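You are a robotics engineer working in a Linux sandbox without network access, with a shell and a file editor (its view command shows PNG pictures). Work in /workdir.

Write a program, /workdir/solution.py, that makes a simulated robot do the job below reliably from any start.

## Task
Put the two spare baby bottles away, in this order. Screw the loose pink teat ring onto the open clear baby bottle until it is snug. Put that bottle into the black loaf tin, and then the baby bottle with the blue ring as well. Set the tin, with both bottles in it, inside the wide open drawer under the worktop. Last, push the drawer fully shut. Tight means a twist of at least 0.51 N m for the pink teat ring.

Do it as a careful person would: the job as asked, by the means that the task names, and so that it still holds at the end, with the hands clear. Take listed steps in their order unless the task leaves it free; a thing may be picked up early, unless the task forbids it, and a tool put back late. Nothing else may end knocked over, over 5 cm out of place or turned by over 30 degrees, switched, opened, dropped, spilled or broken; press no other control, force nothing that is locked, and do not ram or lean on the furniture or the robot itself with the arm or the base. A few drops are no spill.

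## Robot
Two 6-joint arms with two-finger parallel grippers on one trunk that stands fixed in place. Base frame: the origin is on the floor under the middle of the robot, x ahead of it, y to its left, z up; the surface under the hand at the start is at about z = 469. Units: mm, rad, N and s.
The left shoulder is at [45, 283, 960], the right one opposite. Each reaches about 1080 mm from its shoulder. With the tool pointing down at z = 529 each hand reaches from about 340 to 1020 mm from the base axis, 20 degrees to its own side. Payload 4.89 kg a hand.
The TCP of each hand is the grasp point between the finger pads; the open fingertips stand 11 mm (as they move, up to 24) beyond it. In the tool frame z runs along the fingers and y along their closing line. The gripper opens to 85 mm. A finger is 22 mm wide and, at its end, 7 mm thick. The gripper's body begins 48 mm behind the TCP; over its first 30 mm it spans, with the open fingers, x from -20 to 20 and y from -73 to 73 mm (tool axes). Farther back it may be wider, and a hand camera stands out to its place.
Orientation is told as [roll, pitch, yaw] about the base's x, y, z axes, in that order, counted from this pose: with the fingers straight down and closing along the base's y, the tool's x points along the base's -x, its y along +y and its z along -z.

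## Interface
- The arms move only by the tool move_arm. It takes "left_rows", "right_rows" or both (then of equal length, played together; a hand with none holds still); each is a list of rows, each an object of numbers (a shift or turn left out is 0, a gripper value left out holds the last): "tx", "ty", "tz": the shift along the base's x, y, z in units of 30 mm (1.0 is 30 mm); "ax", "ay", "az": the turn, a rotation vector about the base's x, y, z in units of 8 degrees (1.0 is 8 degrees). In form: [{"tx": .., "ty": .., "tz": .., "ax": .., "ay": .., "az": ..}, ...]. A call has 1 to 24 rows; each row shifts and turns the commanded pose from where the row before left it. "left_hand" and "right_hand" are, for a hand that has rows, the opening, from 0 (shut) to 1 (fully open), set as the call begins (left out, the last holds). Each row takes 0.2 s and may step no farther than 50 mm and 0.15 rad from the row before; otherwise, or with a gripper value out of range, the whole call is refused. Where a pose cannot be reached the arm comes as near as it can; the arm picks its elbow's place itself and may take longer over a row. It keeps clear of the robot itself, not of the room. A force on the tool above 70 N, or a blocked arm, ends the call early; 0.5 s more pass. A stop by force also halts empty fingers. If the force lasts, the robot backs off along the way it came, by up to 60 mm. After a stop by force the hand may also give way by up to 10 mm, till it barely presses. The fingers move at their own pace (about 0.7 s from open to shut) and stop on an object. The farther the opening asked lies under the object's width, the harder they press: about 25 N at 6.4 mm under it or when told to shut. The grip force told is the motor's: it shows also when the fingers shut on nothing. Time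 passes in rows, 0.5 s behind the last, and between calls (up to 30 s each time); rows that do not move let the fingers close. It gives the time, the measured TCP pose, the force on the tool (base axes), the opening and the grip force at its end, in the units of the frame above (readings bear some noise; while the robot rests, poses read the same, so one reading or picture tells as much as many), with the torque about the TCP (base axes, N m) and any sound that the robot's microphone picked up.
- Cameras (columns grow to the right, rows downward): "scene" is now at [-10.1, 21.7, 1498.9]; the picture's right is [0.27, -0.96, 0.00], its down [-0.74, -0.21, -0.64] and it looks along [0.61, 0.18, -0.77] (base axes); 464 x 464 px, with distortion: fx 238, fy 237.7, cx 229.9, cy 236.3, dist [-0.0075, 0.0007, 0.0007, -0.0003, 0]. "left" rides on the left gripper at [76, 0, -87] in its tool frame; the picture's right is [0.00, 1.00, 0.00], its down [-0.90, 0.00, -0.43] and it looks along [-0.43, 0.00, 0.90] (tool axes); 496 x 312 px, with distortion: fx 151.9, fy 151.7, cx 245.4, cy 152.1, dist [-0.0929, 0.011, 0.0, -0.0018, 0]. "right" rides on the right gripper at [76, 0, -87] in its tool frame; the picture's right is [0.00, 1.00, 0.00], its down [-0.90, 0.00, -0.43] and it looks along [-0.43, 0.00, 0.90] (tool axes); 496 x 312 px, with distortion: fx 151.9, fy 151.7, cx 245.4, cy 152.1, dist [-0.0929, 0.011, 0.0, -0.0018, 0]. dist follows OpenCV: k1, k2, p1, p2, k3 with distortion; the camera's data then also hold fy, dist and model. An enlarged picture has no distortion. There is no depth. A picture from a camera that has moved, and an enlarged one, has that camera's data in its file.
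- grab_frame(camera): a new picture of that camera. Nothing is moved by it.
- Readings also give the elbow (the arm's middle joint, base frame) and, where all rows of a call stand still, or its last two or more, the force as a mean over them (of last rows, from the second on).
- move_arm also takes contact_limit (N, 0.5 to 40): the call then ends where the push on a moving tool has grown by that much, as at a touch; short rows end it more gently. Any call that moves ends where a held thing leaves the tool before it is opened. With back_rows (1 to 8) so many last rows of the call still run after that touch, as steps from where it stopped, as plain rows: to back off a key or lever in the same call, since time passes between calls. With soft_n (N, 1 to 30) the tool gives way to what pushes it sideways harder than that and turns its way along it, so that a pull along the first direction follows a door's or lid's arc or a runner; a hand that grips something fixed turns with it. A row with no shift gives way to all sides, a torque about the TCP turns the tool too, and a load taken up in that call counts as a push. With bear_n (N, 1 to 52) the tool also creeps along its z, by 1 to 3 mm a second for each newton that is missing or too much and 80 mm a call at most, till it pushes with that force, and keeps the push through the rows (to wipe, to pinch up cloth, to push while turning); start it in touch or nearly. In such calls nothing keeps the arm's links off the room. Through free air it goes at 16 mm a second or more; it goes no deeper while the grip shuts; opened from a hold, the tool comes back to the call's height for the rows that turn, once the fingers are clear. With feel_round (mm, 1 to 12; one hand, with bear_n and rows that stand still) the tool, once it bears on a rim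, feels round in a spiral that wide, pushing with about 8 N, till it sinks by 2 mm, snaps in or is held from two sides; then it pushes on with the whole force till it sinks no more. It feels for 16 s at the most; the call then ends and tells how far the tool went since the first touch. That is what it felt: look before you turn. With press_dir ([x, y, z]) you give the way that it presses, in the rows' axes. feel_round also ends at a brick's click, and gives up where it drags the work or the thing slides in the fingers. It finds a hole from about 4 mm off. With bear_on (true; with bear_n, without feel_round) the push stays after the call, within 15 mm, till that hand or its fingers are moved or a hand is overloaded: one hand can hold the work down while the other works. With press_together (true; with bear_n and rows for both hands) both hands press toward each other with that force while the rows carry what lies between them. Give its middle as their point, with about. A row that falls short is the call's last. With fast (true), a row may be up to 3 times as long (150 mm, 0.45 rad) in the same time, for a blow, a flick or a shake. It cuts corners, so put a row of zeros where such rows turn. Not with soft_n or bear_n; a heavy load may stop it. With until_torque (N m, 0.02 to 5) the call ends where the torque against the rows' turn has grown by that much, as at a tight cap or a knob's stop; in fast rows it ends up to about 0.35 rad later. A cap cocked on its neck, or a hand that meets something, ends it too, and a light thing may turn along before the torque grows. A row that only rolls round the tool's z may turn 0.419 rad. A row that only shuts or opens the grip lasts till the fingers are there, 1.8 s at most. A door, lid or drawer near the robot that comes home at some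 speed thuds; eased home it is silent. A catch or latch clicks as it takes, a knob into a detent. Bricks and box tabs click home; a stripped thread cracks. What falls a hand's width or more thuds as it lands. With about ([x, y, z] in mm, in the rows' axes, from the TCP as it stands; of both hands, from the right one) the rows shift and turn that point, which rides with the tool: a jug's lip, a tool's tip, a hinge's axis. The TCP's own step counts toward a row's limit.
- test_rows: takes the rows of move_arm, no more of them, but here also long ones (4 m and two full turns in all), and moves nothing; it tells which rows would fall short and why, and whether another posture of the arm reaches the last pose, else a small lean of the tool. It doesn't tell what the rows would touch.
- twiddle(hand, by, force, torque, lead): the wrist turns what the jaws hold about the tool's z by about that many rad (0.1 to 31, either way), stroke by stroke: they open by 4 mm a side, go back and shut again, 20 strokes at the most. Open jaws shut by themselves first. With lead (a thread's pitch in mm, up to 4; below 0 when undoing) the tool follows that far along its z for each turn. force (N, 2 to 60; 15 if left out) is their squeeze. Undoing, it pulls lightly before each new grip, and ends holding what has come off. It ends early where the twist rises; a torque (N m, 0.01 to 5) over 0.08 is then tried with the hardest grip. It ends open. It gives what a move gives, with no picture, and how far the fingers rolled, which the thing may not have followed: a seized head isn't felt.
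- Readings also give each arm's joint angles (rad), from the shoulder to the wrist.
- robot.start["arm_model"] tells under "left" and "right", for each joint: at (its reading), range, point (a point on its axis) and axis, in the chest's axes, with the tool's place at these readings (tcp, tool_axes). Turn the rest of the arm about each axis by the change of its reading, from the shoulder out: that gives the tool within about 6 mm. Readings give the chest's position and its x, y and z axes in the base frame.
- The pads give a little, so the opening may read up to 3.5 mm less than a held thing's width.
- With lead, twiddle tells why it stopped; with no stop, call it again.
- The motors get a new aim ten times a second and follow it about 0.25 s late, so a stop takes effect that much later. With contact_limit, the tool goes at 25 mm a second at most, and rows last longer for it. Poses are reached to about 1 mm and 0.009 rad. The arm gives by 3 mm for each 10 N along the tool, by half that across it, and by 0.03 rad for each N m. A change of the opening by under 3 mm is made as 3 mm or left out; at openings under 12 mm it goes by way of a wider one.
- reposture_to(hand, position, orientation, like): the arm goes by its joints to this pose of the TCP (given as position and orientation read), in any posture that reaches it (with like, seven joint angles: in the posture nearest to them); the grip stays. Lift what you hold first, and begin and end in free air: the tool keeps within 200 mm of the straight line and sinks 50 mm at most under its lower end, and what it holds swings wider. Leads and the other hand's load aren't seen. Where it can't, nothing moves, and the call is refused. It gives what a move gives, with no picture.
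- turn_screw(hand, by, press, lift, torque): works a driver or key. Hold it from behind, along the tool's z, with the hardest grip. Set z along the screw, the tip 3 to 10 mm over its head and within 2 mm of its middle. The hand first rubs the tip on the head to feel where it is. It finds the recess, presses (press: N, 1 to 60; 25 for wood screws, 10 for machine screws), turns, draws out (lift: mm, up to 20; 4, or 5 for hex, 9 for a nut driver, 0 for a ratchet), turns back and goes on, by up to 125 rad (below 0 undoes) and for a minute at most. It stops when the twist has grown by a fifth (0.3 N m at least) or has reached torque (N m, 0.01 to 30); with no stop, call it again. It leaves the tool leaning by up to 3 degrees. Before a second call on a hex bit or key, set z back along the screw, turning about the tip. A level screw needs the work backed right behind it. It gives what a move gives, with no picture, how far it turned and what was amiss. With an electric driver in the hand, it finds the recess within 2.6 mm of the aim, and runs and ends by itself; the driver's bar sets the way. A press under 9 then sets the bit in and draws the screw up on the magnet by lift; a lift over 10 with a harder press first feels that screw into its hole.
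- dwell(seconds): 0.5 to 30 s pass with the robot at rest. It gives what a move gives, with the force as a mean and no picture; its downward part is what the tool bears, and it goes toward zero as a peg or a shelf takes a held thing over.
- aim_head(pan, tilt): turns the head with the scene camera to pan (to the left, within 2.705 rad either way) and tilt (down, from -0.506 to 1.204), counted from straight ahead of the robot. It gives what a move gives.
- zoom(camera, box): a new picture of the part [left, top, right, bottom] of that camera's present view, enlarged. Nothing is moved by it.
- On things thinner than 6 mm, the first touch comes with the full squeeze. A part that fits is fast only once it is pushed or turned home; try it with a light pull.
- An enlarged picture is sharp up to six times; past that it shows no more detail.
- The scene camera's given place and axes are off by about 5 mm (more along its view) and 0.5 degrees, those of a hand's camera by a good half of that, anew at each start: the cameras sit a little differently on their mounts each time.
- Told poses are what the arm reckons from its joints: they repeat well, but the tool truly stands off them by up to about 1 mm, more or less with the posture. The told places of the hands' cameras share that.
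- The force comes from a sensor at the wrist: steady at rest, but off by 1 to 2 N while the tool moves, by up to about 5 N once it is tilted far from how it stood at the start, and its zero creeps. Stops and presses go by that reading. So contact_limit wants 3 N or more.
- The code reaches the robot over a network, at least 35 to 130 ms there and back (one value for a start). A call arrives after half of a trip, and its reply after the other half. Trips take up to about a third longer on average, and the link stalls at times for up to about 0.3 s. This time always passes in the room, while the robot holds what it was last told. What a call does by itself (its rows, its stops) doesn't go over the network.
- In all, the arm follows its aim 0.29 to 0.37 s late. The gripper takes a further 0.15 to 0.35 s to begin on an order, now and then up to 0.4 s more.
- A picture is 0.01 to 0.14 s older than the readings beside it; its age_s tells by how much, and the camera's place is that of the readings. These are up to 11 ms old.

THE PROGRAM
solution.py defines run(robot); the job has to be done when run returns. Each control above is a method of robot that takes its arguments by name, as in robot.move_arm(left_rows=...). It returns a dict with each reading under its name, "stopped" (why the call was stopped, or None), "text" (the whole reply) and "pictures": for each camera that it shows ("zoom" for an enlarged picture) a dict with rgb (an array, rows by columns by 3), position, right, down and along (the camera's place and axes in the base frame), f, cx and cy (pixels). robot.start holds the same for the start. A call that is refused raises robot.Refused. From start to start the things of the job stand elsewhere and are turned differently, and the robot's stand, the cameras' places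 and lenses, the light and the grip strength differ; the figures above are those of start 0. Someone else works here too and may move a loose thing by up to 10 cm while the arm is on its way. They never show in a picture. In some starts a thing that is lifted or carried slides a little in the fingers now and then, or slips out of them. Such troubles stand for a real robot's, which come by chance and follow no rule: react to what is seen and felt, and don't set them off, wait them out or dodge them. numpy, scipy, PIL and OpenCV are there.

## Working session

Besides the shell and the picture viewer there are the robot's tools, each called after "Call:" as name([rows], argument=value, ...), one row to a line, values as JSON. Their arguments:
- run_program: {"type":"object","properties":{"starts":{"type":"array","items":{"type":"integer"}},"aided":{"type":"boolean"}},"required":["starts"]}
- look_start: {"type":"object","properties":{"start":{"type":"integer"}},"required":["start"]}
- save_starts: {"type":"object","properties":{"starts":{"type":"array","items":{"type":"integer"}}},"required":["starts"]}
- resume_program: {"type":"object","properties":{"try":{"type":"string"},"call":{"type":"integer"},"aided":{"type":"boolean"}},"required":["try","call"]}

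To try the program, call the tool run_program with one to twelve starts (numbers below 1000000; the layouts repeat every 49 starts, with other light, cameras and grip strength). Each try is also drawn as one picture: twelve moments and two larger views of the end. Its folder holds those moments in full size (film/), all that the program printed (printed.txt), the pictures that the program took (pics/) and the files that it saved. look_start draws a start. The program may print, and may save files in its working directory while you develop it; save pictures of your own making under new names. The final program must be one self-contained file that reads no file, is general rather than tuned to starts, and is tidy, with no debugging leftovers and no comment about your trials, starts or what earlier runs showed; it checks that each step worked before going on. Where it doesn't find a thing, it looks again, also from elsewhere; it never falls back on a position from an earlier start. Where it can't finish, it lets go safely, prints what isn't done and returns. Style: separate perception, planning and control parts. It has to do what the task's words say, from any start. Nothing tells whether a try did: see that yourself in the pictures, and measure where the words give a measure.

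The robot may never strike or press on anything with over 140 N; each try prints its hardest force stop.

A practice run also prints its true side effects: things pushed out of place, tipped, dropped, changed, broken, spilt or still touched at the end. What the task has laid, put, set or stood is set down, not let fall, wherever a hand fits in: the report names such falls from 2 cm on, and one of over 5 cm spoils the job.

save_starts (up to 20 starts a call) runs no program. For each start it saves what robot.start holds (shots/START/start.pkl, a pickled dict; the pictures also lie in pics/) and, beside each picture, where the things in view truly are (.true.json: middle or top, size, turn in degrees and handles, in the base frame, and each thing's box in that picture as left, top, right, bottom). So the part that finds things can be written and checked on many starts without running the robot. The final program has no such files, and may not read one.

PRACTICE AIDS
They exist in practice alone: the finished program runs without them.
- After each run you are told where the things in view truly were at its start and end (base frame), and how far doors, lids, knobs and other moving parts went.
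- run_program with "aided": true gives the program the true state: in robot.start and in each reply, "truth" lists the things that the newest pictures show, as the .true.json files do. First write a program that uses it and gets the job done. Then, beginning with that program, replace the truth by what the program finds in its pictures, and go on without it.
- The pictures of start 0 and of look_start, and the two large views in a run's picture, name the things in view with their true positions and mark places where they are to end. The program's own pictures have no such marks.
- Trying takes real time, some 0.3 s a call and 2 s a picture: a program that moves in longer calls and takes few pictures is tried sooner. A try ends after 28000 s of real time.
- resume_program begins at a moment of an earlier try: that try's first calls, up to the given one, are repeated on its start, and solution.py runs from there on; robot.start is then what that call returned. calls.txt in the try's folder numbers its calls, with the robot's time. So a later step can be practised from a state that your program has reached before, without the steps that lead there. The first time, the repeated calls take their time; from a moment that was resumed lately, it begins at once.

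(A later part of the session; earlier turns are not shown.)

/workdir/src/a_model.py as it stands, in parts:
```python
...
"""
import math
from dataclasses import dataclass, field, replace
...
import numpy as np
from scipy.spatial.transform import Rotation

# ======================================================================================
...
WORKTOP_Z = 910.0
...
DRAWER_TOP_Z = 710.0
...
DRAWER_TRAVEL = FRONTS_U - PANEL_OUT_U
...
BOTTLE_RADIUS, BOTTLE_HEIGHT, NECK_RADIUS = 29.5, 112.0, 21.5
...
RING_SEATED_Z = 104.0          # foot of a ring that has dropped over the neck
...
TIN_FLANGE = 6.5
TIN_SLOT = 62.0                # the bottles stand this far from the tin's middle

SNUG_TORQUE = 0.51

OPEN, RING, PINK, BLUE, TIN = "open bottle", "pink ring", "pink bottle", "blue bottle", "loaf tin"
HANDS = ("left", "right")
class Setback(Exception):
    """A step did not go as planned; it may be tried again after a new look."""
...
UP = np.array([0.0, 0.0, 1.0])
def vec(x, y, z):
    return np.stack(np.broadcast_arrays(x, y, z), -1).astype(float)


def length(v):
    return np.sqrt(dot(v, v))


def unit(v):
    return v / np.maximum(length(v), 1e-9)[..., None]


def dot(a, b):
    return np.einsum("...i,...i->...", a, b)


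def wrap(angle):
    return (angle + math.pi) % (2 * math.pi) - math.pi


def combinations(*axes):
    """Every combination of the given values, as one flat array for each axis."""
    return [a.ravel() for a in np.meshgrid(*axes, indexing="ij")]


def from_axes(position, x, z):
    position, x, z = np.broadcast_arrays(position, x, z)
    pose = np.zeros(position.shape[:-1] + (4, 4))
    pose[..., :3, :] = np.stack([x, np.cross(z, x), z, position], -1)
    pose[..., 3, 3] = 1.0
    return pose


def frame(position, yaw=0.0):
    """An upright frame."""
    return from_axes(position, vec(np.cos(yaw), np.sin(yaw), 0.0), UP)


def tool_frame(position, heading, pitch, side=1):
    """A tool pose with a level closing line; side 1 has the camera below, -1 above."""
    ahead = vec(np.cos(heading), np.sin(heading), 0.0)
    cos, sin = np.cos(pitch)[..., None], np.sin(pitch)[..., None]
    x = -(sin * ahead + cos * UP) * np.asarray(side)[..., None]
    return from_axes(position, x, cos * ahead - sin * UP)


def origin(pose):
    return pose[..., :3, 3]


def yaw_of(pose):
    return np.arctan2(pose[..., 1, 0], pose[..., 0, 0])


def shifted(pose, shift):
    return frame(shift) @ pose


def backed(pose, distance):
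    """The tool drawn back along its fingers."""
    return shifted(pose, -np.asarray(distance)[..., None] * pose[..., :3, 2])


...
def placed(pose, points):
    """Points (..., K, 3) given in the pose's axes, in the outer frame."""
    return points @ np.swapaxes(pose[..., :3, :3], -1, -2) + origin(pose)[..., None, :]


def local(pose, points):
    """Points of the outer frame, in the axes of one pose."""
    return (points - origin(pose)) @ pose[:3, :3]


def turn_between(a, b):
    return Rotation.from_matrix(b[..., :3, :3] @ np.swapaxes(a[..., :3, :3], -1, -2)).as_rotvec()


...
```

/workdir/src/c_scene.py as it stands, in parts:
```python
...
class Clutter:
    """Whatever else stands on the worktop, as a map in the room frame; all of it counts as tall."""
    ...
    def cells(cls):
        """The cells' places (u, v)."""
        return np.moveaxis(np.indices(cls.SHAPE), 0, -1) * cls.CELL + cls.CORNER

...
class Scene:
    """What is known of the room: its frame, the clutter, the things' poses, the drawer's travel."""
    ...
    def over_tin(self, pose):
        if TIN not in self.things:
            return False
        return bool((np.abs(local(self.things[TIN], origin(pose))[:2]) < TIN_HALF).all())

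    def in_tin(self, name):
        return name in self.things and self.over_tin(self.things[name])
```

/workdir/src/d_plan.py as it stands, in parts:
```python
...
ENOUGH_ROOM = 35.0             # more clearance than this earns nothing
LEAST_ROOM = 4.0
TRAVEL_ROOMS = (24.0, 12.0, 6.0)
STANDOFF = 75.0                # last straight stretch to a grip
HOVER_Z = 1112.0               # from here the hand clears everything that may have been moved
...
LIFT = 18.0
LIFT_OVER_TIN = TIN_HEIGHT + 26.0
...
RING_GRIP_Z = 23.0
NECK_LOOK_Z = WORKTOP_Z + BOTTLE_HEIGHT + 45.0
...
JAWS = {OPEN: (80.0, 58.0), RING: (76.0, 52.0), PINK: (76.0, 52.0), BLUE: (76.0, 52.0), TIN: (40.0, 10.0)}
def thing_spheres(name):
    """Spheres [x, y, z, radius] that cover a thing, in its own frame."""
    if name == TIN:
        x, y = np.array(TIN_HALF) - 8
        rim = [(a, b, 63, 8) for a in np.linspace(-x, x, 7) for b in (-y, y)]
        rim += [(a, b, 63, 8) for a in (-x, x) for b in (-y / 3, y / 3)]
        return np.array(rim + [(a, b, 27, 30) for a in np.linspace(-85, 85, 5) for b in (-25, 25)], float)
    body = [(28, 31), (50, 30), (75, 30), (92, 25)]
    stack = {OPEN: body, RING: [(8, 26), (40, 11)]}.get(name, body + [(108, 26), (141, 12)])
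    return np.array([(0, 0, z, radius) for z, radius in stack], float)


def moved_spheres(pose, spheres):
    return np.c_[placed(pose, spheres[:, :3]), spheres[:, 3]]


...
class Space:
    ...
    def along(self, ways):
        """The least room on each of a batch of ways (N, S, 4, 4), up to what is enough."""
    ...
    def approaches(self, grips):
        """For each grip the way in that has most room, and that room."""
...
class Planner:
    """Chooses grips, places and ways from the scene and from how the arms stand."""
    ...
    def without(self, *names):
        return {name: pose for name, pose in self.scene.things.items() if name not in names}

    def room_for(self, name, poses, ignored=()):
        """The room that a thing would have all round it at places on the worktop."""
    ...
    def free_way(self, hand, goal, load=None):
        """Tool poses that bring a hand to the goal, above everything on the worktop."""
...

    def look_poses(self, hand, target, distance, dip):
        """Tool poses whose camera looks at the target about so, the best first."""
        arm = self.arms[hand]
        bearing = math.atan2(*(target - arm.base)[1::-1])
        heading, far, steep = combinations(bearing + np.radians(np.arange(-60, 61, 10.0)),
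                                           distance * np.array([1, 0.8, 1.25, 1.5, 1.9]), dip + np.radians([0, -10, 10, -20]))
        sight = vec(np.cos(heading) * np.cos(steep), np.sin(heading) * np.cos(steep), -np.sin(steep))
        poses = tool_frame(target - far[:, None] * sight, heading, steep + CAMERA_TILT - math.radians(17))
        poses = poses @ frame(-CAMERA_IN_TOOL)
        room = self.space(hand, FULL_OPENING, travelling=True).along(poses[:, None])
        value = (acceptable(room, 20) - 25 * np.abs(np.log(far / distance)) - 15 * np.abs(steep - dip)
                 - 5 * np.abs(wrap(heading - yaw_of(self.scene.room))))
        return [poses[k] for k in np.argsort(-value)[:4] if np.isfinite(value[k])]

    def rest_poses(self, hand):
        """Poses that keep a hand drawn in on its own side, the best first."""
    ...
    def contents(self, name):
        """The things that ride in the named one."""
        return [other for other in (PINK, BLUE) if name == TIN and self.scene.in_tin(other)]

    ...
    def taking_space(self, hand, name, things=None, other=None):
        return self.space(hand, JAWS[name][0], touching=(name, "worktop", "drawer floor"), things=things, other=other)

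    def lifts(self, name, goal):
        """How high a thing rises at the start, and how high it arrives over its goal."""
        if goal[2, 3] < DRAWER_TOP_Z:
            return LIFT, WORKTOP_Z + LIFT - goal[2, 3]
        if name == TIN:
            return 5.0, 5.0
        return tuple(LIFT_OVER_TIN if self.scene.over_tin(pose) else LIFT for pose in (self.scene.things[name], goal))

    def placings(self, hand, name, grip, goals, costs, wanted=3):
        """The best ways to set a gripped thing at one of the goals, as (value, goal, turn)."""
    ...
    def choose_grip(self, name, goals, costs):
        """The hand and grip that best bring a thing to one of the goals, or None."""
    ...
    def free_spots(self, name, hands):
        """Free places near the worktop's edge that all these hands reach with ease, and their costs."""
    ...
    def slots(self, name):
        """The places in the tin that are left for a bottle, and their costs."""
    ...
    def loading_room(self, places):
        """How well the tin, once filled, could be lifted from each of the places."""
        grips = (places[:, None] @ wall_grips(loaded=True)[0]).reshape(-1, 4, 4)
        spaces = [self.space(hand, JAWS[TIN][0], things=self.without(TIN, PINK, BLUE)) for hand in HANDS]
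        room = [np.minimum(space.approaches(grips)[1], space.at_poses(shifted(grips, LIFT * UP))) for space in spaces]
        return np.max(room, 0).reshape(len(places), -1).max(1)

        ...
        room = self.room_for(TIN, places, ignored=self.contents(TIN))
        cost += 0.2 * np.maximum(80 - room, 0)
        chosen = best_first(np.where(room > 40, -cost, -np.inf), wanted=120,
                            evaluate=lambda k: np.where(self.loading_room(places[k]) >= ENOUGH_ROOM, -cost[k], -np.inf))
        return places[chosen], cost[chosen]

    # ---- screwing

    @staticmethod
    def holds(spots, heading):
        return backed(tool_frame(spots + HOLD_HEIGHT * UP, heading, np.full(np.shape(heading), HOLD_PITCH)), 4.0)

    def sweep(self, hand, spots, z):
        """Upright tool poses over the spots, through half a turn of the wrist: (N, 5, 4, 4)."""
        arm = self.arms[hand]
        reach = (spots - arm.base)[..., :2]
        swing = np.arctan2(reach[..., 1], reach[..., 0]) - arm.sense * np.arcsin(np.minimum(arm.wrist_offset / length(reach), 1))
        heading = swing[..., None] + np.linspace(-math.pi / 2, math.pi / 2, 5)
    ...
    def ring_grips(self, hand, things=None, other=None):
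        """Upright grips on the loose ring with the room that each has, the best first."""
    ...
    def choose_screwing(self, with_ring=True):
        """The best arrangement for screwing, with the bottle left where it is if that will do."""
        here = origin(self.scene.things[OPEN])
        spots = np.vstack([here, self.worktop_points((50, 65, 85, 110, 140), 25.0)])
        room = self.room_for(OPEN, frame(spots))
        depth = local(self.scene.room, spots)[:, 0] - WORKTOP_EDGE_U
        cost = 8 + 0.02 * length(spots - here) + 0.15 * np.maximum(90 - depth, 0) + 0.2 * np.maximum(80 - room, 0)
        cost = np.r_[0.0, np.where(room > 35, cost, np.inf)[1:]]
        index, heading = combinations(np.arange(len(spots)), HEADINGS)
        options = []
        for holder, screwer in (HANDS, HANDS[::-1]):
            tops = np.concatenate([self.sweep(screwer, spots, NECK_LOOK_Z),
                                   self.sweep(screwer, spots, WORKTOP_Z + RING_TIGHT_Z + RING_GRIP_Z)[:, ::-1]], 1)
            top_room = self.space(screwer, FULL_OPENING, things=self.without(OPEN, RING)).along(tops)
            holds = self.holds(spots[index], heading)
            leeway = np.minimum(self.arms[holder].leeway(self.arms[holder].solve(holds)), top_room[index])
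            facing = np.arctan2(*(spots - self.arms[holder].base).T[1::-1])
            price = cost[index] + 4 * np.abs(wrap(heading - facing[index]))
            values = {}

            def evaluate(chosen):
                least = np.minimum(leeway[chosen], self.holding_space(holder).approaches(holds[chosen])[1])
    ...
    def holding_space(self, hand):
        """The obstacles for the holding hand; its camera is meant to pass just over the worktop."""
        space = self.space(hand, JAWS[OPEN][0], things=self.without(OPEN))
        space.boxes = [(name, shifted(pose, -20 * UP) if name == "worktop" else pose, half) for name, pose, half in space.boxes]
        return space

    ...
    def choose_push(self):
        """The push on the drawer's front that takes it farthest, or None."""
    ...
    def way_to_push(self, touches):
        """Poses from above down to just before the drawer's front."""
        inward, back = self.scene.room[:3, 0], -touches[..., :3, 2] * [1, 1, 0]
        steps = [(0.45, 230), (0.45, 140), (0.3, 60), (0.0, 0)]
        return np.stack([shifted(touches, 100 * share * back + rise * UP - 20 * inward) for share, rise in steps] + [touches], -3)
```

```bash
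cd /workdir && cat > src/e_ctrl.py <<'EOF'
# ======================================================================================
# Control
# ======================================================================================

ROW_SHIFT, ROW_TURN, MOST_ROWS = 30.0, math.radians(8.0), 24
TOOL_AT_ZERO = np.diag([-1.0, 1.0, -1.0])

# Paces: the most that one row may shift and turn.
QUICK, LOADED, CAREFUL, FEELING, CREEP = (44.0, 0.14), (26.0, 0.08), (12.0, 0.06), (4.5, 0.04), (1.5, 0.02)
ROLLING = (5.0, 0.36)
TOUCH_N = 4.0


def row_batches(poses, pace):
    """Lists of rows, one for each call, that pass along the poses and ease in and out."""
    effort = np.maximum(length(np.diff(origin(poses), axis=0)) / pace[0], length(turn_between(poses[:-1], poses[1:])) / pace[1])
    done = np.r_[0.0, np.cumsum(effort + 1e-6)]
    calls = math.ceil(done[-1] / (MOST_ROWS - 3))
    count = math.ceil(done[-1] / calls) + 2
    share = np.minimum(np.minimum(np.arange(1, count + 1), np.arange(count, 0, -1)), 3.0)
    marks = np.minimum(np.r_[0.0, np.cumsum(np.tile(share, calls))] * done[-1] / (share.sum() * calls), done[-1])
    shifts = np.diff([np.interp(marks, done, axis) for axis in origin(poses).T]).T
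    rotations = Slerp(done, Rotation.from_matrix(poses[:, :3, :3]))(marks)
    steps = np.c_[shifts / ROW_SHIFT, (rotations[1:] * rotations[:-1].inv()).as_rotvec() / ROW_TURN]
    rows = [dict(zip(("tx", "ty", "tz", "ax", "ay", "az"), step)) for step in steps.tolist()]
    return [rows[start:start + count] for start in range(0, len(rows), count)]


class Body:
    """The robot's newest readings, and its plain moves."""

    def __init__(self, robot):
        self.robot, self.reading = robot, robot.start
        chest = np.array(robot.start["chest position"])
        self.arms = {hand: Arm(robot.start["arm_model"][hand], chest) for hand in HANDS}

    def call(self, control, **arguments):
        try:
            reply = getattr(self.robot, control)(**arguments)
        except self.robot.Refused as refusal:
            raise Setback(f"{control} was refused: {refusal}") from refusal
        if "left_position" in reply:
            self.reading = reply
        return reply

    def pose(self, hand):
        pose = frame(np.array(self.reading[f"{hand}_position"]))
        pose[:3, :3] = Rotation.from_euler("xyz", self.reading[f"{hand}_orientation"]).as_matrix() @ TOOL_AT_ZERO
        return pose

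    def joints(self, hand):
        return np.array(self.reading[f"{hand}_joint angles"])[REAL_JOINTS]

    def opening(self, hand):
        return self.reading[f"{hand}_opening"]

    def force(self, hand):
        return np.array(self.reading[f"{hand}_wrist_force"])

    def play(self, hand, rows, opening=None, **options):
        if opening is not None:
            options[f"{hand}_hand"] = min(opening / FULL_OPENING, 1.0)
        return self.call("move_arm", **{f"{hand}_rows": rows}, **options)

    def stay(self, hand, rows=1, **options):
        return self.play(hand, [{"tx": 0.0}] * rows, **options)

    def follow(self, hand, poses, pace=QUICK, **options):
        """Move the tool through the poses; returns whether a touch that was asked for ended it."""
        poses = np.concatenate([self.pose(hand)[None], np.reshape(poses, (-1, 4, 4))])
        for rows in row_batches(poses, pace):
            stopped = self.play(hand, rows + [{"tx": 0.0}], **options)["stopped"]
            if stopped and "contact_limit" in options and "as much as was asked" in stopped:
                return True
            if stopped:
                raise Setback(stopped)
        if length(origin(self.pose(hand)) - origin(poses[-1])) > 15:
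            raise Setback(f"the {hand} hand did not get where it was sent")
        return False

    def settle(self, hand, pose):
        """Take out what is left between the tool and a pose that it has nearly reached."""
        self.stay(hand, 2)
        now = self.pose(hand)
        if length(origin(now) - origin(pose)) > 0.4 or length(turn_between(now, pose)) > 0.006:
            self.follow(hand, pose, CAREFUL)

    def feel(self, hand, shift, pace=CREEP, limit=TOUCH_N):
        """Shift the tool until it touches something; returns whether it did."""
        return self.follow(hand, shifted(self.pose(hand), shift), pace, contact_limit=limit)


class Handler:
    """Looks for things, takes them, carries them and sets them down, checking each step."""

    def __init__(self, body, eyes):
        self.body, self.eyes, self.scene = body, eyes, eyes.scene
        self.planner = Planner(self.scene, body)
        self.carried = {}      # for a hand that has lifted something: its name, and the tool's pose in its frame

    # ---- empty hands

    def travel(self, hand, goals, opening=None):
        """Bring an empty hand to the first of the goals that it has a way to."""
        self.withdraw(hand)
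        for goal in goals:
            if (way := self.planner.free_way(hand, goal)) is not None:
                self.body.follow(hand, way, opening=opening)
                return
        raise Setback(f"the {hand} arm has no clear way")

    def withdraw(self, hand):
        """Back out and rise above everything on the worktop."""
        if self.body.pose(hand)[2, 3] < HOVER_Z - 20:
            way = self.planner.way_up(hand)
            self.body.follow(hand, way[:2], CAREFUL)
            self.body.follow(hand, way[2:])

    def rest(self, hand):
        poses = self.planner.rest_poses(hand)
        if not any(length(origin(pose) - origin(self.body.pose(hand))) < 10 for pose in poses):
            self.travel(hand, poses, FULL_OPENING)

    def look_at(self, hand, target, distance=420.0, dip=math.radians(60.0)):
        """Bring a hand's camera to face the target; returns whether that could be done."""
        poses = self.planner.look_poses(hand, target, distance, dip)
        if poses:
            self.travel(hand, poses, FULL_OPENING)
        return bool(poses)

    # ---- taking

    def take(self, hand, name, grip, space_now):
        """Close in on a thing, looking again on the way since it may have been moved, and grip it."""
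        body, things = self.body, self.scene.things
        wide, width = JAWS[name]
        way = space_now().approaches(grip[None])[0][0]
        self.travel(hand, way[:1], wide)
        for stretch, pace in ((slice(1, 4), LOADED), (slice(4, 6), CAREFUL)):
            expected = things[name]
            self.eyes.inspect(name, hand)
            way = things[name] @ np.linalg.inv(expected) @ way
            if length(origin(things[name]) - origin(expected)) > 35 or space_now().along(way[None, stretch.start:])[0] < -4:
                raise Setback(f"the {name} is not where it was")
            body.follow(hand, way[stretch], pace)
        body.settle(hand, way[-1])
        body.stay(hand, opening=0.0)
        body.stay(hand, 2)
        if not self.grips(hand, name):
            raise Setback(f"the fingers closed to {body.opening(hand):.0f} mm, not on the {name}")
        if name != TIN:
            things[name] = shifted(things[name], (origin(body.pose(hand)) - origin(way[-1])) * [1, 1, 0])

    def grips(self, hand, name):
        return abs(self.body.opening(hand) - JAWS[name][1]) < 6.0

    # ---- carrying

    def bring(self, name, places):
        """Move a thing to the best of the places that places() gives; returns False if no hand can."""
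        try:
            for self.planner.slack in CLUTTER_SLACKS:
                goals, costs = places()
                if len(goals) and (choice := self.planner.choose_grip(name, goals, costs)):
                    break
            else:
                return False
            hand, grip = choice
            self.take(hand, name, grip, lambda: self.planner.taking_space(hand, name))
            self.set_down(hand, self.carry(hand, name, places))
            self.let_go(hand, name)
            return True
        finally:
            self.planner.slack = 0.0

    def move_load(self, hand, poses, pace, **options):
        """Follow poses with a thing in the hand, and keep the scene up to date."""
        name, hold = self.carried[hand]
        riders = [name] + self.planner.contents(name)
        try:
            return self.body.follow(hand, poses, pace, **options)
        finally:
            change = self.body.pose(hand) @ np.linalg.inv(self.scene.things[name] @ hold)
            for rider in riders:
                self.scene.things[rider] = change @ self.scene.things[rider]
            if not self.grips(hand, name):
                del self.carried[hand]
                for rider in riders:
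                    del self.scene.things[rider]
                raise Setback(f"the {name} slipped out of the fingers")

    def carry(self, hand, name, places):
        """Carry a gripped thing to above one of the places, and return that place."""
        self.eyes.watch(besides=[name] + self.planner.contents(name))
        for _ in range(3):
            goals, costs = places()
            plan = self.planner.carry(hand, name, self.body.pose(hand), goals, costs) if len(goals) else None
            if plan is None:
                break
            goal, way = plan
            self.carried.setdefault(hand, (name, np.linalg.inv(self.scene.things[name]) @ self.body.pose(hand)))
            self.move_load(hand, way[:1], CAREFUL)
            self.move_load(hand, way[1:], LOADED)
            if name == TIN or not self.scene.over_tin(goal):
                return goal
            expected = self.scene.things[TIN]
            self.eyes.inspect(TIN, hand)
            shift = origin(self.scene.things[TIN] @ np.linalg.inv(expected) @ goal) - origin(goal)
            if length(shift) < 20:
                self.move_load(hand, shifted(self.body.pose(hand), shift), CAREFUL)
                return shifted(goal, shift)
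        raise Setback(f"there is no way to carry the {name}")

    def set_down(self, hand, goal):
        """Lower the thing in the hand until it stands."""
        name = self.carried[hand][0]

        def height():
            return self.scene.things[name][2, 3] - goal[2, 3]

        def lower(to, pace, **options):
            return height() > to and self.move_load(hand, shifted(self.body.pose(hand), (to - height()) * UP), pace, **options)

        limit = TOUCH_N + (WEIGHT_OF_TIN if name == TIN else 0.0)
        lower(LIFT_OVER_TIN - 10 if name != TIN else 60.0, LOADED)
        if not (lower(8.0, FEELING, contact_limit=limit) or lower(-14.0, CREEP, contact_limit=limit)):
            raise Setback(f"the {name} met nothing to stand on")
        if height() > 22:
            self.move_load(hand, shifted(self.body.pose(hand), 30 * UP), CAREFUL)
            raise Setback(f"the {name} met something on its way down")
        for rider in [name] + self.planner.contents(name):
            self.scene.things[rider] = shifted(self.scene.things[rider], -height() * UP) if rider != name else self.scene.things[rider]
        self.scene.things[name] = frame(origin(self.scene.things[name]) - height() * UP, yaw_of(self.scene.things[name]))

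    def let_go(self, hand, name):
        """Open the hand, draw it back and see that the thing stands where it was left."""
        self.carried.pop(hand, None)
        self.body.stay(hand, opening=JAWS[name][0])
        self.body.stay(hand, 2)
        way = self.planner.way_up(hand)
        self.body.follow(hand, way[:2], CAREFUL)
        try:
            self.eyes.inspect(name, hand)
        finally:
            self.body.follow(hand, way[2:])

    def free_hands(self):
        """Set down whatever is carried, open both hands and draw them in."""
        for hand, (name, _) in list(self.carried.items()):
            try:
                self.set_down(hand, self.carry(hand, name, lambda: self.planner.free_spots(name, [hand])))
            except Setback:
                if hand in self.carried:
                    self.body.feel(hand, -500 * UP, FEELING, TOUCH_N + (WEIGHT_OF_TIN if name == TIN else 0.0))
            self.carried.pop(hand, None)
        for hand in sorted(HANDS, key=lambda hand: -self.body.pose(hand)[2, 3]):
            if self.body.reading[f"{hand}_finger_force"] > 5 and self.body.opening(hand) > 3:
                self.body.stay(hand, opening=self.body.opening(hand) + 24)
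                self.body.stay(hand, 2)
            self.rest(hand)


EOF
cat > src/f_job.py <<'EOF'
# ======================================================================================
# The job
# ======================================================================================

TIGHTENING_TORQUE = 1.3 * SNUG_TORQUE
THREAD_LEAD = 3.5
MOST_SETBACKS = 14


class Job:
    """Takes whichever step is due, judging by what is seen, until all is done."""

    def __init__(self, robot):
        self.body = Body(robot)
        self.eyes = Eyes(self.body)
        self.handler = Handler(self.body, self.eyes)
        self.scene, self.planner = self.eyes.scene, self.handler.planner
        self.ring_tight = self.drawer_shut = False

    def steps_left(self):
        scene = self.scene
        steps = (("screw the pink ring on", self.ring_tight, self.screw_ring),
                 ("put the pink bottle into the tin", scene.in_tin(PINK), lambda: self.put_in_tin(PINK)),
                 ("put the blue bottle into the tin", scene.in_tin(BLUE), lambda: self.put_in_tin(BLUE)),
                 ("set the tin in the drawer", scene.in_drawer(TIN), self.put_tin_away),
                 ("push the drawer shut", self.drawer_shut, self.push_drawer))
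        return [(words, action) for words, done, action in steps if not done]

    def run(self):
        setbacks = 0
        while self.steps_left() and setbacks < MOST_SETBACKS:
            try:
                self.handler.free_hands()
                if self.scene.pushed == 0:
                    self.survey()
                self.steps_left()[0][1]()
            except Setback as setback:
                setbacks += 1
                print(f"Setback: {setback}")
        try:
            self.handler.free_hands()
        except Setback as setback:
            print(f"The hands are not drawn in: {setback}")
        left = [words for words, _ in self.steps_left()]
        print("Not done: " + "; ".join(left) if left else "Done.")

    # ---- finding the things

    def missing(self):
        needed = [PINK] if self.ring_tight or PINK in self.scene.things else [OPEN, RING]
        return [name for name in needed + [BLUE, TIN] if name not in self.scene.things]

    def survey(self):
        self.eyes.survey(self.handler, self.missing)

    # ---- the ring

    def screw_ring(self):
        """Do what screwing needs next: make room, or hold the bottle and turn the ring on."""
        planner, handler, things = self.planner, self.handler, self.scene.things
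        bottle = planner.bottle()
        options = planner.choose_screwing(with_ring=bottle == OPEN)
        if not options:
            options = planner.choose_screwing(with_ring=False)
            if not (options and handler.bring(RING, lambda: planner.free_spots(RING, [options[0].screwer]))):
                raise Setback("there is no place to screw the ring on")
        elif length(options[0].spot - origin(things[bottle])) > 1:
            spots = frame(np.array([option.spot for option in options])), 0.5 * np.arange(len(options))
            if not (handler.bring(bottle, lambda: spots) or handler.bring(bottle, lambda: planner.free_spots(bottle, HANDS))):
                raise Setback(f"no hand can move the {bottle}")
        else:
            plan = options[0]
            handler.take(plan.holder, bottle, plan.hold, lambda: planner.holding_space(plan.holder), JAWS[OPEN])
            neck = self.pinpoint(plan.screwer, bottle)
            if bottle == OPEN:
                self.seat_ring(plan.screwer, neck)
            else:
                self.body.follow(plan.screwer, self.over_neck(plan.screwer, neck, RING_SEATED_Z), CAREFUL)
            self.tighten(plan.screwer)
            handler.let_go(plan.screwer, PINK)

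    def pinpoint(self, hand, name):
        """A bottle's foot, seen from above with the wrist turned both ways so that the camera's errors cancel."""
        sweep = self.planner.sweep(hand, origin(self.scene.things[name]), NECK_LOOK_Z + (name == PINK) * 40)
        above = shifted(sweep[0], np.maximum(HOVER_Z - sweep[0, 2, 3], 0) * UP)
        self.handler.travel(hand, [above, sweep[0]], FULL_OPENING)
        sightings = []
        for poses, pace in ((sweep[:1], CAREFUL), (sweep[1:], ROLLING)):
            self.body.follow(hand, poses, pace)
            self.body.settle(hand, poses[-1])
            sightings.append(self.eyes.sight(name, hand))
        self.eyes.calibrate(hand, *sightings)
        self.scene.things[name] = frame((sightings[0].foot + sightings[1].foot) / 2)
        self.body.follow(hand, shifted(sweep[-1], above[2, 3] * UP - sweep[0, 2, 3] * UP), LOADED)
        return origin(self.scene.things[name])

    def over_neck(self, hand, neck, ring_z):
        """The upright tool pose that has the ring's foot so far above the bottle's foot."""
        return tool_frame(neck + (ring_z + RING_GRIP_Z) * UP, yaw_of(self.body.pose(hand)) + math.pi, math.pi / 2)

    def seat_ring(self, hand, neck):
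        """Fetch the ring and let it down over the neck."""
        body, handler, planner = self.body, self.handler, self.planner
        grips, room = planner.ring_grips(hand)
        if room[0] < LEAST_ROOM:
            raise Setback("the ring cannot be reached beside the bottle")
        handler.take(hand, RING, grips[0], lambda: planner.taking_space(hand, RING))
        handler.carry(hand, RING, lambda: (frame(neck + BOTTLE_HEIGHT * UP)[None], np.zeros(1)))
        above = self.over_neck(hand, neck, BOTTLE_HEIGHT + 7)
        handler.move_load(hand, above, CAREFUL)
        body.settle(hand, above)
        seated_z = neck[2] + RING_SEATED_Z + RING_GRIP_Z
        if not handler.move_load(hand, shifted(above, -24 * UP), CREEP, contact_limit=TOUCH_N):
            raise Setback("the ring met no bottle")
        if body.pose(hand)[2, 3] > seated_z + 2.5:
            felt = body.stay(hand, 2, bear_n=8.0, feel_round=6.0)["stopped"] or ""
            if body.pose(hand)[2, 3] > seated_z + 2.5 and "sank" not in felt and "two sides" not in felt:
                handler.move_load(hand, shifted(body.pose(hand), 25 * UP), CAREFUL)
                raise Setback("the ring does not drop over the neck")
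        del handler.carried[hand], self.scene.things[RING]
        self.scene.things[PINK] = self.scene.things.pop(OPEN)

    def tighten(self, hand):
        """Turn the seated ring until the wrist measures more twist than snug needs."""
        for _ in range(2):
            reply = self.body.call("twiddle", hand=hand, by=7.0, force=30.0, torque=TIGHTENING_TORQUE, lead=THREAD_LEAD)
            if "rose to the torque" in reply["text"]:
                self.ring_tight = True
                return
        raise Setback("the ring did not get tight")

    # ---- the tin

    def put_in_tin(self, name):
        """Do what filling needs next: draw the tin near, or stand the bottle in it."""
        planner, handler = self.planner, self.handler
        if not planner.contents(TIN) and planner.loading_room(self.scene.things[TIN][None])[0] < 20:
            if not handler.bring(TIN, planner.tin_stations):
                raise Setback("no hand can draw the tin near")
        elif not (handler.bring(name, lambda: planner.slots(name)) or handler.bring(name, lambda: planner.free_spots(name, HANDS))):
            raise Setback(f"no hand can bring the {name} to the tin")

    def put_tin_away(self):
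        if not (self.handler.bring(TIN, self.planner.drawer_places) or self.handler.bring(TIN, self.planner.tin_stations)):
            raise Setback("no hand can lift the tin")

    # ---- the drawer

    def push_drawer(self):
        """Push the drawer in as far as one stroke goes; the last stroke eases it home."""
        body, scene, inward = self.body, self.scene, self.scene.room[:3, 0]
        if (push := self.planner.choose_push()) is None:
            raise Setback("no hand can push the drawer")
        hand, way = push.hand, self.planner.way_to_push(push.touch)
        self.handler.travel(hand, way[:1], 0.0)
        body.follow(hand, way[1:-1], LOADED)
        before, last = scene.pushed, scene.pushed + push.stroke > DRAWER_TRAVEL - 1
        try:
            body.follow(hand, shifted(push.touch, max(push.stroke - 20 * last, 0) * inward), CAREFUL)
            print("PUSH", body.force(hand) @ inward)
            if last:
                t = body.feel(hand, 35 * inward, limit=20.0)
                print("HOME", t, before + (origin(body.pose(hand)) - origin(push.touch)) @ inward, body.reading["text"][-400:])
                self.drawer_shut = t
        finally:
            scene.pushed = min(max(before, before + (origin(body.pose(hand)) - origin(push.touch)) @ inward), DRAWER_TRAVEL)
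        body.follow(hand, self.planner.way_to_push(body.pose(hand))[-2::-1], LOADED)


def run(robot):
    Job(robot).run()
EOF
python3 - <<'EOF'
import re
s=open('/workdir/src/a_model.py').read()
s=s.replace("from scipy.spatial.transform import Rotation\n","from scipy.spatial.transform import Rotation, Slerp\n")
s=s.replace("SNUG_TORQUE = 0.51\n","WEIGHT_OF_TIN = 4.5\n\nSNUG_TORQUE = 0.51\n").replace("from the tin's middle\n\nWEIGHT","from the tin's middle\nWEIGHT")
open('/workdir/src/a_model.py','w').write(s)
s=open('/workdir/src/c_scene.py').read()
s=s.rstrip('\n')+'''

    def in_drawer(self, name):
        return name in self.things and self.things[name][2, 3] < DRAWER_TOP_Z


'''
open('/workdir/src/c_scene.py','w').write(s)
s=open('/workdir/src/e_ctrl.py').read()
s=s.replace("def take(self, hand, name, grip, space_now):","def take(self, hand, name, grip, space_now, jaws=None):")
s=s.replace("wide, width = JAWS[name]\n","wide, width = jaws or JAWS[name]\n")
s=s.replace("""        if not self.grips(hand, name):
            raise Setback(f"the fingers""","""        if not self.grips(hand, width):
            raise Setback(f"the fingers""")
s=s.replace("""    def grips(self, hand, name):
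        return abs(self.body.opening(hand) - JAWS[name][1]) < 6.0""","""    def grips(self, hand, width):
        return abs(self.body.opening(hand) - width) < 6.0""")
s=s.replace("if not self.grips(hand, name):","if not self.grips(hand, JAWS[name][1]):")
s=s.replace("""        for rider in [name] + self.planner.contents(name):
            self.scene.things[rider] = shifted(self.scene.things[rider], -height() * UP) if rider != name else self.scene.things[rider]
        self.scene.things[name] = frame(origin(self.scene.things[name]) - height() * UP, yaw_of(self.scene.things[name]))
""","""        things, left = self.scene.things, height()
        for rider in [name] + self.planner.contents(name):
            things[rider] = frame(origin(things[rider]) - left * UP, yaw_of(things[rider]))
""")
open('/workdir/src/e_ctrl.py','w').write(s)
s=open('/workdir/src/d_plan.py').read()
s=s.replace("LEAST_ROOM = 4.0\n","LEAST_ROOM = 4.0\nCLUTTER_SLACKS = (0.0, 15.0)\n")
s=s.replace('''    def lifts(self, name, goal):
        """How high a thing rises at the start, and how high it arrives over its goal."""
        if goal[2, 3] < DRAWER_TOP_Z:
            return LIFT, WORKTOP_Z + LIFT - goal[2, 3]
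        if name == TIN:
            return 5.0, 5.0
        return tuple(LIFT_OVER_TIN if self.scene.over_tin(pose) else LIFT for pose in (self.scene.things[name], goal))
''','''    def lifts(self, name, goal):
        """How much a thing rises at the start, and how high it arrives over its goal."""
        start, sinks = self.scene.things[name], goal[2, 3] < DRAWER_TOP_Z
        if name == TIN:
            clear = [LIFT if sinks else 6.0] * 2
        else:
            clear = [LIFT_OVER_TIN if self.scene.over_tin(pose) else LIFT for pose in (start, goal)]
        return max(WORKTOP_Z + clear[0] - start[2, 3], 0.0), max(WORKTOP_Z + clear[1] - goal[2, 3], LIFT * (name != TIN))
''')
s=s.replace('''    def look_poses(self''','''    def way_up(self, hand):
        """Poses that take an empty hand from where it is to above everything, backing out first if that helps."""
        pose, opening = self.body.pose(hand), self.body.opening(hand)
        near = [name for name, thing in self.scene.things.items() if length(origin(thing) - origin(pose)) < 170]
        space = self.space(hand, opening, touching=("worktop", "drawer floor", "panel"), things=self.without(*near))
        starts = backed(pose, np.array([0.0, -STANDOFF / 2, -STANDOFF]))
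        ways, room = space.approaches(starts)
        ways = np.concatenate([backed(pose, np.array([[0.5, 1.0], [0.25, 0.5], [0.0, 0.0]]) * STANDOFF), ways[:, 2::-1]], 1)
        return ways[np.argmax(np.minimum(space.along(ways), 10) + [2, 1, 0])]

    def look_poses(self''')
s=s.replace("        ways, room = space.approaches(starts)\n","        ways = space.approaches(starts)[0]\n")
s=s.replace('''    @staticmethod
    def holds(spots, heading):''','''    def bottle(self):
        """The name that the bottle for the pink ring goes by just now."""
        return OPEN if OPEN in self.scene.things else PINK

    @staticmethod
    def holds(spots, heading):''')
s=s.replace("""        here = origin(self.scene.things[OPEN])
""","""        here = origin(self.scene.things[self.bottle()])
""").replace("room = self.room_for(OPEN, frame(spots))","room = self.room_for(self.bottle(), frame(spots))")
s=s.replace("things=self.without(OPEN, RING)).along(tops)","things=self.without(OPEN, RING, PINK)).along(tops)")
s=s.replace("space = self.space(hand, JAWS[OPEN][0], things=self.without(OPEN))","space = self.space(hand, JAWS[OPEN][0], things=self.without(OPEN, PINK))")
open('/workdir/src/d_plan.py','w').write(s)
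EOF
grep -n "self.arms = \|def __init__(self, scene" -A3 src/d_plan.py | head -20
```

```text
269:    def __init__(self, scene, body):
270:        self.scene, self.body, self.arms = scene, body, body.arms
271-        self.random = np.random.default_rng(0)
272-        self.slack = 0.0       # how much of the clutter map's generous outline may be used up
273-
```

```bash
cd /workdir && cat > src/c_camera.py <<'EOF'
class Picture:
    """One picture with its camera's pose (x right, y down, z along the view) and lens."""

    def __init__(self, camera, data, mount, robot):
        self.camera, self.rgb, self.robot = camera, np.asarray(data["rgb"]), robot
        self.told = from_axes(np.array(data["position"]), unit(np.array(data["right"])), unit(np.array(data["along"])))
        self.pose = self.told @ mount
        self.focal = np.array([data["f"], data.get("fy", data["f"])], float)
        self.centre = np.array([data["cx"], data["cy"]], float)
        self.dist = np.zeros(5) if data.get("dist") is None else np.array(data["dist"], float)
        self.size = np.array(self.rgb.shape[1::-1])

    def project(self, points):
        """Pixels (column, row) of points; NaN for points that are not before the lens."""
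        seen = local(self.pose, points)
        with np.errstate(invalid="ignore", divide="ignore"):
            flat = seen[..., :2] / seen[..., 2:]
        squared = dot(flat, flat)
        flat = np.where(((seen[..., 2] > 5) & (squared < 9))[..., None], flat, np.nan)
        if self.dist.any():
            k1, k2, p1, p2, _ = self.dist
            x, y = flat[..., 0], flat[..., 1]
            flat = (flat * (1 + k1 * squared + k2 * squared ** 2)[..., None]
                    + np.stack([2 * p1 * x * y + p2 * (squared + 2 * x * x), p1 * (squared + 2 * y * y) + 2 * p2 * x * y], -1))
        return self.centre + self.focal * flat

    def rays(self, pixels):
        """Unit directions of the lines of sight through pixels."""
        lens = np.array([[self.focal[0], 0, self.centre[0]], [0, self.focal[1], self.centre[1]], [0, 0, 1]])
        flat = cv2.undistortPointsIter(np.reshape(pixels, (-1, 1, 2)).astype(float), lens, self.dist, None, None,
                                       (cv2.TERM_CRITERIA_COUNT, 20, 0)).reshape(np.shape(pixels))
        return unit(vec(flat[..., 0], flat[..., 1], 1.0)) @ self.pose[:3, :3].T

    def meet(self, pixels, z):
        """Where the lines of sight through pixels come down to a height."""
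        rays = self.rays(pixels)
        return origin(self.pose) + rays * ((z - self.pose[2, 3]) / np.minimum(rays[..., 2], -1e-3))[..., None]


class Cameras:
    """Takes pictures, and keeps what has been learnt of how the cameras sit on their mounts."""

    def __init__(self, body):
        self.body = body
        self.mounts = {camera: np.eye(4) for camera in ("scene",) + HANDS}
        self.first = [self._picture(camera, data) for camera, data in body.robot.start["pictures"].items()]
        self.plain = {picture.camera: picture for picture in self.first}
        self.in_tool = {hand: np.linalg.inv(body.pose(hand)) @ self.plain[hand].told for hand in HANDS}

    def _picture(self, camera, data):
        robot = {hand: (self.body.joints(hand), self.body.opening(hand)) for hand in HANDS}
        return Picture(camera, data, self.mounts[camera], robot)

    def whole(self, camera):
        self.plain[camera] = self._picture(camera, self.body.call("grab_frame", camera=camera)["pictures"][camera])
        return self.plain[camera]

    def aim_head(self, target):
        """Turn the head toward a point and take a whole picture."""
        sight = target - origin(self.plain["scene"].pose)
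        tilt = math.atan2(-sight[2], length(sight[:2]))
        self.body.call("aim_head", pan=math.atan2(sight[1], sight[0]), tilt=float(np.clip(tilt, -0.5, 1.2)))
        return self.whole("scene")

    def close_up(self, camera, points):
        """An enlarged picture of the part of a camera's view that holds the points, or None."""
        view = copy.copy(self.plain[camera])
        if camera in HANDS:
            view.told = self.body.pose(camera) @ self.in_tool[camera]
        view.pose = view.told @ self.mounts[camera]
        pixels = view.project(points)
        pixels = np.clip(pixels[np.isfinite(pixels[:, 0])], 0, view.size)
        if len(pixels) == 0 or np.ptp(pixels, axis=0).min() < 3:
            return None
        half = view.size / 2 * np.clip((np.ptp(pixels, axis=0) / view.size).max(), 1 / 6, 0.8)
        middle = np.clip((pixels.min(0) + pixels.max(0)) / 2, half, view.size - 1 - half)
        reply = self.body.call("zoom", camera=camera, box=[int(edge) for edge in np.r_[middle - half, middle + half]])
        return self._picture(camera, reply["pictures"]["zoom"])


EOF
sed -i 's/^import math$/import copy\nimport math/' src/a_model.py
cat > src/z_truth.py <<'EOF'
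import pickle
TRUE = {OPEN: 'pink baby bottle', PINK: 'pink baby bottle', BLUE: 'chilled milk bottle', TIN: 'loaf tin', RING: 'pink teat ring'}
@dataclass
class Sighting:
    foot: np.ndarray
    tool: np.ndarray
class Eyes:
    def __init__(self, body):
        self.body = body; self.cameras = Cameras(body); self.n = 0; self.T = {}
        self.note(body.robot.start)
        d = self.T['wide middle drawer inside']; room = frame(np.array(d['top']) * [1, 1, 0], math.radians(d['yaw'] + 90))
        c = Clutter.cells(); u, v = c[..., 0], c[..., 1]
        self.scene = Scene(room, Clutter(room, ((u > 365) & (v > 5) & (v < 275)) | ((u > 285) & (v > 325)) | ((u > 455) & (v < -850))))
        self.surveyed = False
        for p in self.cameras.first: self.save(p, 'first')
    def note(self, r):
        for t in r.get('truth', []): self.T[t['name']] = t
    def true(self, name):
        t = self.T[TRUE[name]]
        if t['tilt'] > 8: print('TILTED', t)
        return frame(np.r_[t['centre'][:2], t['foot_top_z'][0]], math.radians(t['yaw']) if name == TIN else 0.0)
    def save(self, p, tag):
        if p is None: print('no picture', tag); return
        self.note(self.body.reading); self.n += 1
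        d = {k: v for k, v in p.__dict__.items()}
        pickle.dump(dict(pic=d, tag=tag, truth=dict(self.T), fresh=[t['name'] for t in self.body.reading.get('truth', [])], things=dict(self.scene.things), room=self.scene.room), open(f'p{self.n:03d}_{tag}.pkl', 'wb'))
    def around(self, name, margin):
        s = moved_spheres(self.scene.things[name], thing_spheres(name))
        return (s[:, None, :3] + (s[:, 3:, None] + margin) * np.vstack([np.eye(3), -np.eye(3)])).reshape(-1, 3)
    def update(self, name):
        new = self.true(name); old = self.scene.things.get(name)
        if old is not None and name == TIN and abs(wrap(yaw_of(new) - yaw_of(old))) > 1.57: new = new @ frame(np.zeros(3), math.pi)
        if old is not None and length(origin(new) - origin(old)) > 4: print('  moved', name, np.round(origin(new) - origin(old)), 't', self.body.reading['clock'])
        self.scene.things[name] = new
    def survey(self, handler, missing):
        room = self.scene.room
        if not self.surveyed:
            self.surveyed = True
            self.save(self.cameras.aim_head(placed(room, vec([330], -250, 930))[0]), 'head')
            self.save(self.cameras.close_up('scene', placed(room, vec(*combinations((146, 700), (-800, 200), (910, 1070))))), 'survey')
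            for hand, v in (('left', -40), ('right', -480)):
                if handler.look_at(hand, placed(room, vec([400], v, 910))[0]): self.save(self.cameras.whole(hand), 'survey')
                else: print('no look', hand)
                handler.rest(hand)
        else: self.watch()
        for n in missing(): self.update(n)
    def watch(self, besides=()):
        names = [n for n in self.scene.things if n not in besides and not self.scene.in_drawer(n)]
        if names: self.save(self.cameras.close_up('scene', np.vstack([self.around(n, 100) for n in names])), 'watch')
        for n in names: self.update(n)
    def inspect(self, name, hand):
        self.save(self.cameras.close_up(hand, self.around(name, 40)), 'inspect_' + name.split()[0] + name.split()[1]); self.update(name)
    def sight(self, name, hand):
        self.save(self.cameras.close_up(hand, self.around(name, 5)), 'sight'); return Sighting(origin(self.true(name)), self.body.pose(hand))
    def calibrate(self, hand, a, b): pass
_call = Body.call
def _logged(self, control, **a):
    r = _call(self, control, **a)
    known = ('clock', 'left_', 'right_', 'chest', 'head pan', 'left joints', 'right joints')
    extra = [l[:150] for l in r['text'].split('\n') if not l.startswith(known)]
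    if control in ('move_arm', 'twiddle') and extra:
        h = a.get('hand') or ('left' if 'left_rows' in a else 'right')
        print('   ', r['clock'], control, h, r[h + '_position'], r[h + '_wrist_force'], r[h + '_opening'], r[h + '_finger_force'], extra)
    return r
Body.call = _logged
_take = Handler.take
def _take2(self, hand, name, grip, *a):
    print(self.body.reading['clock'], 'take', hand, name, f"p{math.degrees(math.asin(min(1,-grip[2,2]))):.0f}"); _take(self, hand, name, grip, *a)
    print('    grip', self.body.opening(hand), self.body.reading[hand + '_finger_force'])
Handler.take = _take2
EOF
cat > build.sh <<'EOF'
#!/bin/bash
# build.sh truth|real
cd /workdir/src
if [ "$1" = truth ]; then cat a_model.py b_kin.py c_scene.py c_camera.py d_plan.py e_ctrl.py f_job.py z_truth.py > ../solution.py
elif [ "$1" = dev ]; then cat a_model.py b_kin.py c_scene.py c_camera.py c_see.py d_plan.py e_ctrl.py f_job.py z_dev.py > ../solution.py
else cat a_model.py b_kin.py c_scene.py c_camera.py c_see.py d_plan.py e_ctrl.py f_job.py > ../solution.py; fi
python3 -m py_compile ../solution.py
EOF
chmod +x build.sh; ./build.sh truth && echo ok
```

```text
ok
```

Call:
run_program(starts=[0], aided=true)

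```text
start 0: the program ran to its end; ended at 1136 s after 596 calls; force stops 0; side effects: none; picture: runs/013_start0/film.png
truly, at the start (base frame, mm): pink baby bottle middle [1039.0, 49.0, 966.0], turned -137.0 degrees; chilled milk bottle middle [969.0, -267.0, 966.0], turned -155.0 degrees; loaf tin middle [797.0, -118.0, 945.0], turned 87.0 degrees; wide middle drawer inside top [590.0, 180.0, 469.0], turned -90.0 degrees; wide middle drawer middle [523.0, 180.0, 519.0], slid to 420.0 (shut 0.0, open 420.0); pink teat ring middle [820.0, 240.0, 935.0], turned -90.0 degrees
truly, at the end (base frame, mm): pink baby bottle middle [819.0, 142.0, 966.0], turned -128.0 degrees; loaf tin top [797.0, -118.0, 914.0], turned 87.0 degrees; chilled milk bottle middle [969.0, -267.0, 966.0], turned -155.0 degrees; loaf tin middle [797.0, -118.0, 945.0], turned 87.0 degrees; wide middle drawer inside top [590.0, 180.0, 469.0], turned -90.0 degrees; wide middle drawer middle [523.0, 180.0, 519.0], slid to 420.0 (shut 0.0, open 420.0)
truly, parts that move: wide middle drawer slides from 0 (shut) to 420 (open) mm: 420 at the start, 420 to 420 on the way, 420 at the end; wide top drawer slides from 0 (shut) to 420 (open) mm: 0 at the start, 0 to 0 on the way, 0 at the end
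61.5, 1101.1] [1.5, -0.2, 0.6] 75.6 0.1 ['left hand out of reach, approached as far as the arm can: row 6 (row 6: joint 3 at its end (1 is at the shoulder); short by 12.0 mm and 0.0 rad)']
140.5 take right open bottle p25
    grip 57.2 24.3
172.3 take left pink ring p90
    grip 51.3 25.2
Setback: there is no way to carry the pink ring
215.1 take right open bottle p25
    grip 56.7 24.5
248.5 take left pink ring p90
    grip 51.3 24.4
Setback: there is no way to carry the pink ring
    286.6 move_arm left [842.0, 264.7, 1107.7] [0.9, -0.1, 0.9] 75.6 0.2 ['left hand out of reach, approached as far as the arm can: row 6 (row 6: joint 3 at its end (1 is at the shoulder); short by 5.0 mm and 0.0 rad)']
291.0 take right open bottle p25
    grip 57.2 24.9
325.8 take left pink ring p90
    grip 51.3 24.8
Setback: there is no way to carry the pink ring
368.6 take right open bottle p25
    grip 59.1 24.3
402.2 take left pink ring p90
    grip 51.3 24.0
Setback: there is no way to carry the pink ring
444.9 take right open bottle p25
    grip 58.9 25.0
478.4 take left pink ring p90
    grip 51.3 24.5
Setback: there is no way to carry the pink ring
521.0 take right open bottle p25
    grip 58.9 24.5
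556.1 take left pink ring p90
    grip 51.3 24.8
Setback: there is no way to carry the pink ring
598.8 take right open bottle p25
    grip 58.9 24.7
633.8 take left pink ring p90
    grip 51.3 25.0
Setback: there is no way to carry the pink ring
676.7 take right open bottle p25
    grip 58.3 24.6
711.8 take left pink ring p90
    grip 51.3 24.1
Setback: there is no way to carry the pink ring
754.3 take right open bottle p25
    grip 58.3 24.6
788.0 take left pink ring p90
    grip 51.3 24.7
Setback: there is no way to carry the pink ring
830.7 take right open bottle p25
    grip 59.7 25.1
865.5 take left pink ring p90
    grip 51.3 24.3
Setback: there is no way to carry the pink ring
908.2 take right open bottle p25
    grip 59.7 24.8
943.1 take left pink ring p90
    grip 50.8 25.0
Setback: there is no way to carry the pink ring
985.6 take right open bottle p25
    grip 59.7 25.1
1020.6 take left pink ring p90
    grip 51.3 24.9
Setback: there is no way to carry the pink ring
1063.2 take right open bottle p25
    grip 59.7 24.0
1093.7 take left pink ring p90
    grip 51.3 24.9
Setback: there is no way to carry the pink ring
Not done: screw the pink ring on; put the pink bottle into the tin; put the blue bottle into the tin; set the tin in the drawer; push the drawer shut
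```

```bash
cd /workdir && python3 - <<'EOF'
s=open('src/d_plan.py').read()
s=s.replace("body = [(28, 31), (50, 30), (75, 30), (92, 25)]","body = [(28, 31), (50, 30), (75, 30), (89, 24)]")
s=s.replace("RING: [(8, 26), (40, 11)]}","RING: [(18, 27), (41, 10)]}")
open('src/d_plan.py','w').write(s)
s=open('src/f_job.py').read()
s=s.replace("""        above = shifted(sweep[0], np.maximum(HOVER_Z - sweep[0, 2, 3], 0) * UP)
        self.handler.travel(hand, [above, sweep[0]], FULL_OPENING)
        sightings = []
        for poses, pace in ((sweep[:1], CAREFUL), (sweep[1:], ROLLING)):
""","""        way = self.planner.taking_space(hand, name).approaches(backed(sweep[:1], -STANDOFF))[0][0]
        self.handler.travel(hand, way[:1], FULL_OPENING)
        sightings = []
        for poses, pace in ((way[1:4], CAREFUL), (sweep[1:], ROLLING)):
""")
s=s.replace("        self.body.follow(hand, shifted(sweep[-1], above[2, 3] * UP - sweep[0, 2, 3] * UP), LOADED)\n","")
s=s.replace("MOST_SETBACKS = 14","MOST_SETBACKS = 4")
open('src/f_job.py','w').write(s)
EOF
./build.sh truth; ls runs/013_start0 | head -20; du -sh runs/013_start0
```

```text
calls.txt
film
film.png
p001_first.pkl
p002_first.pkl
p003_first.pkl
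p004_head.pkl
p005_survey.pkl
p006_survey.pkl
p007_survey.pkl
p008_inspect_openbottle.pkl
p009_inspect_openbottle.pkl
p010_watch.pkl
p011_inspect_openbottle.pkl
p012_watch.pkl
p013_inspect_openbottle.pkl
p014_inspect_openbottle.pkl
p015_sight.pkl
p016_sight.pkl
p017_inspect_pinkring.pkl
93M	runs/013_start0
```

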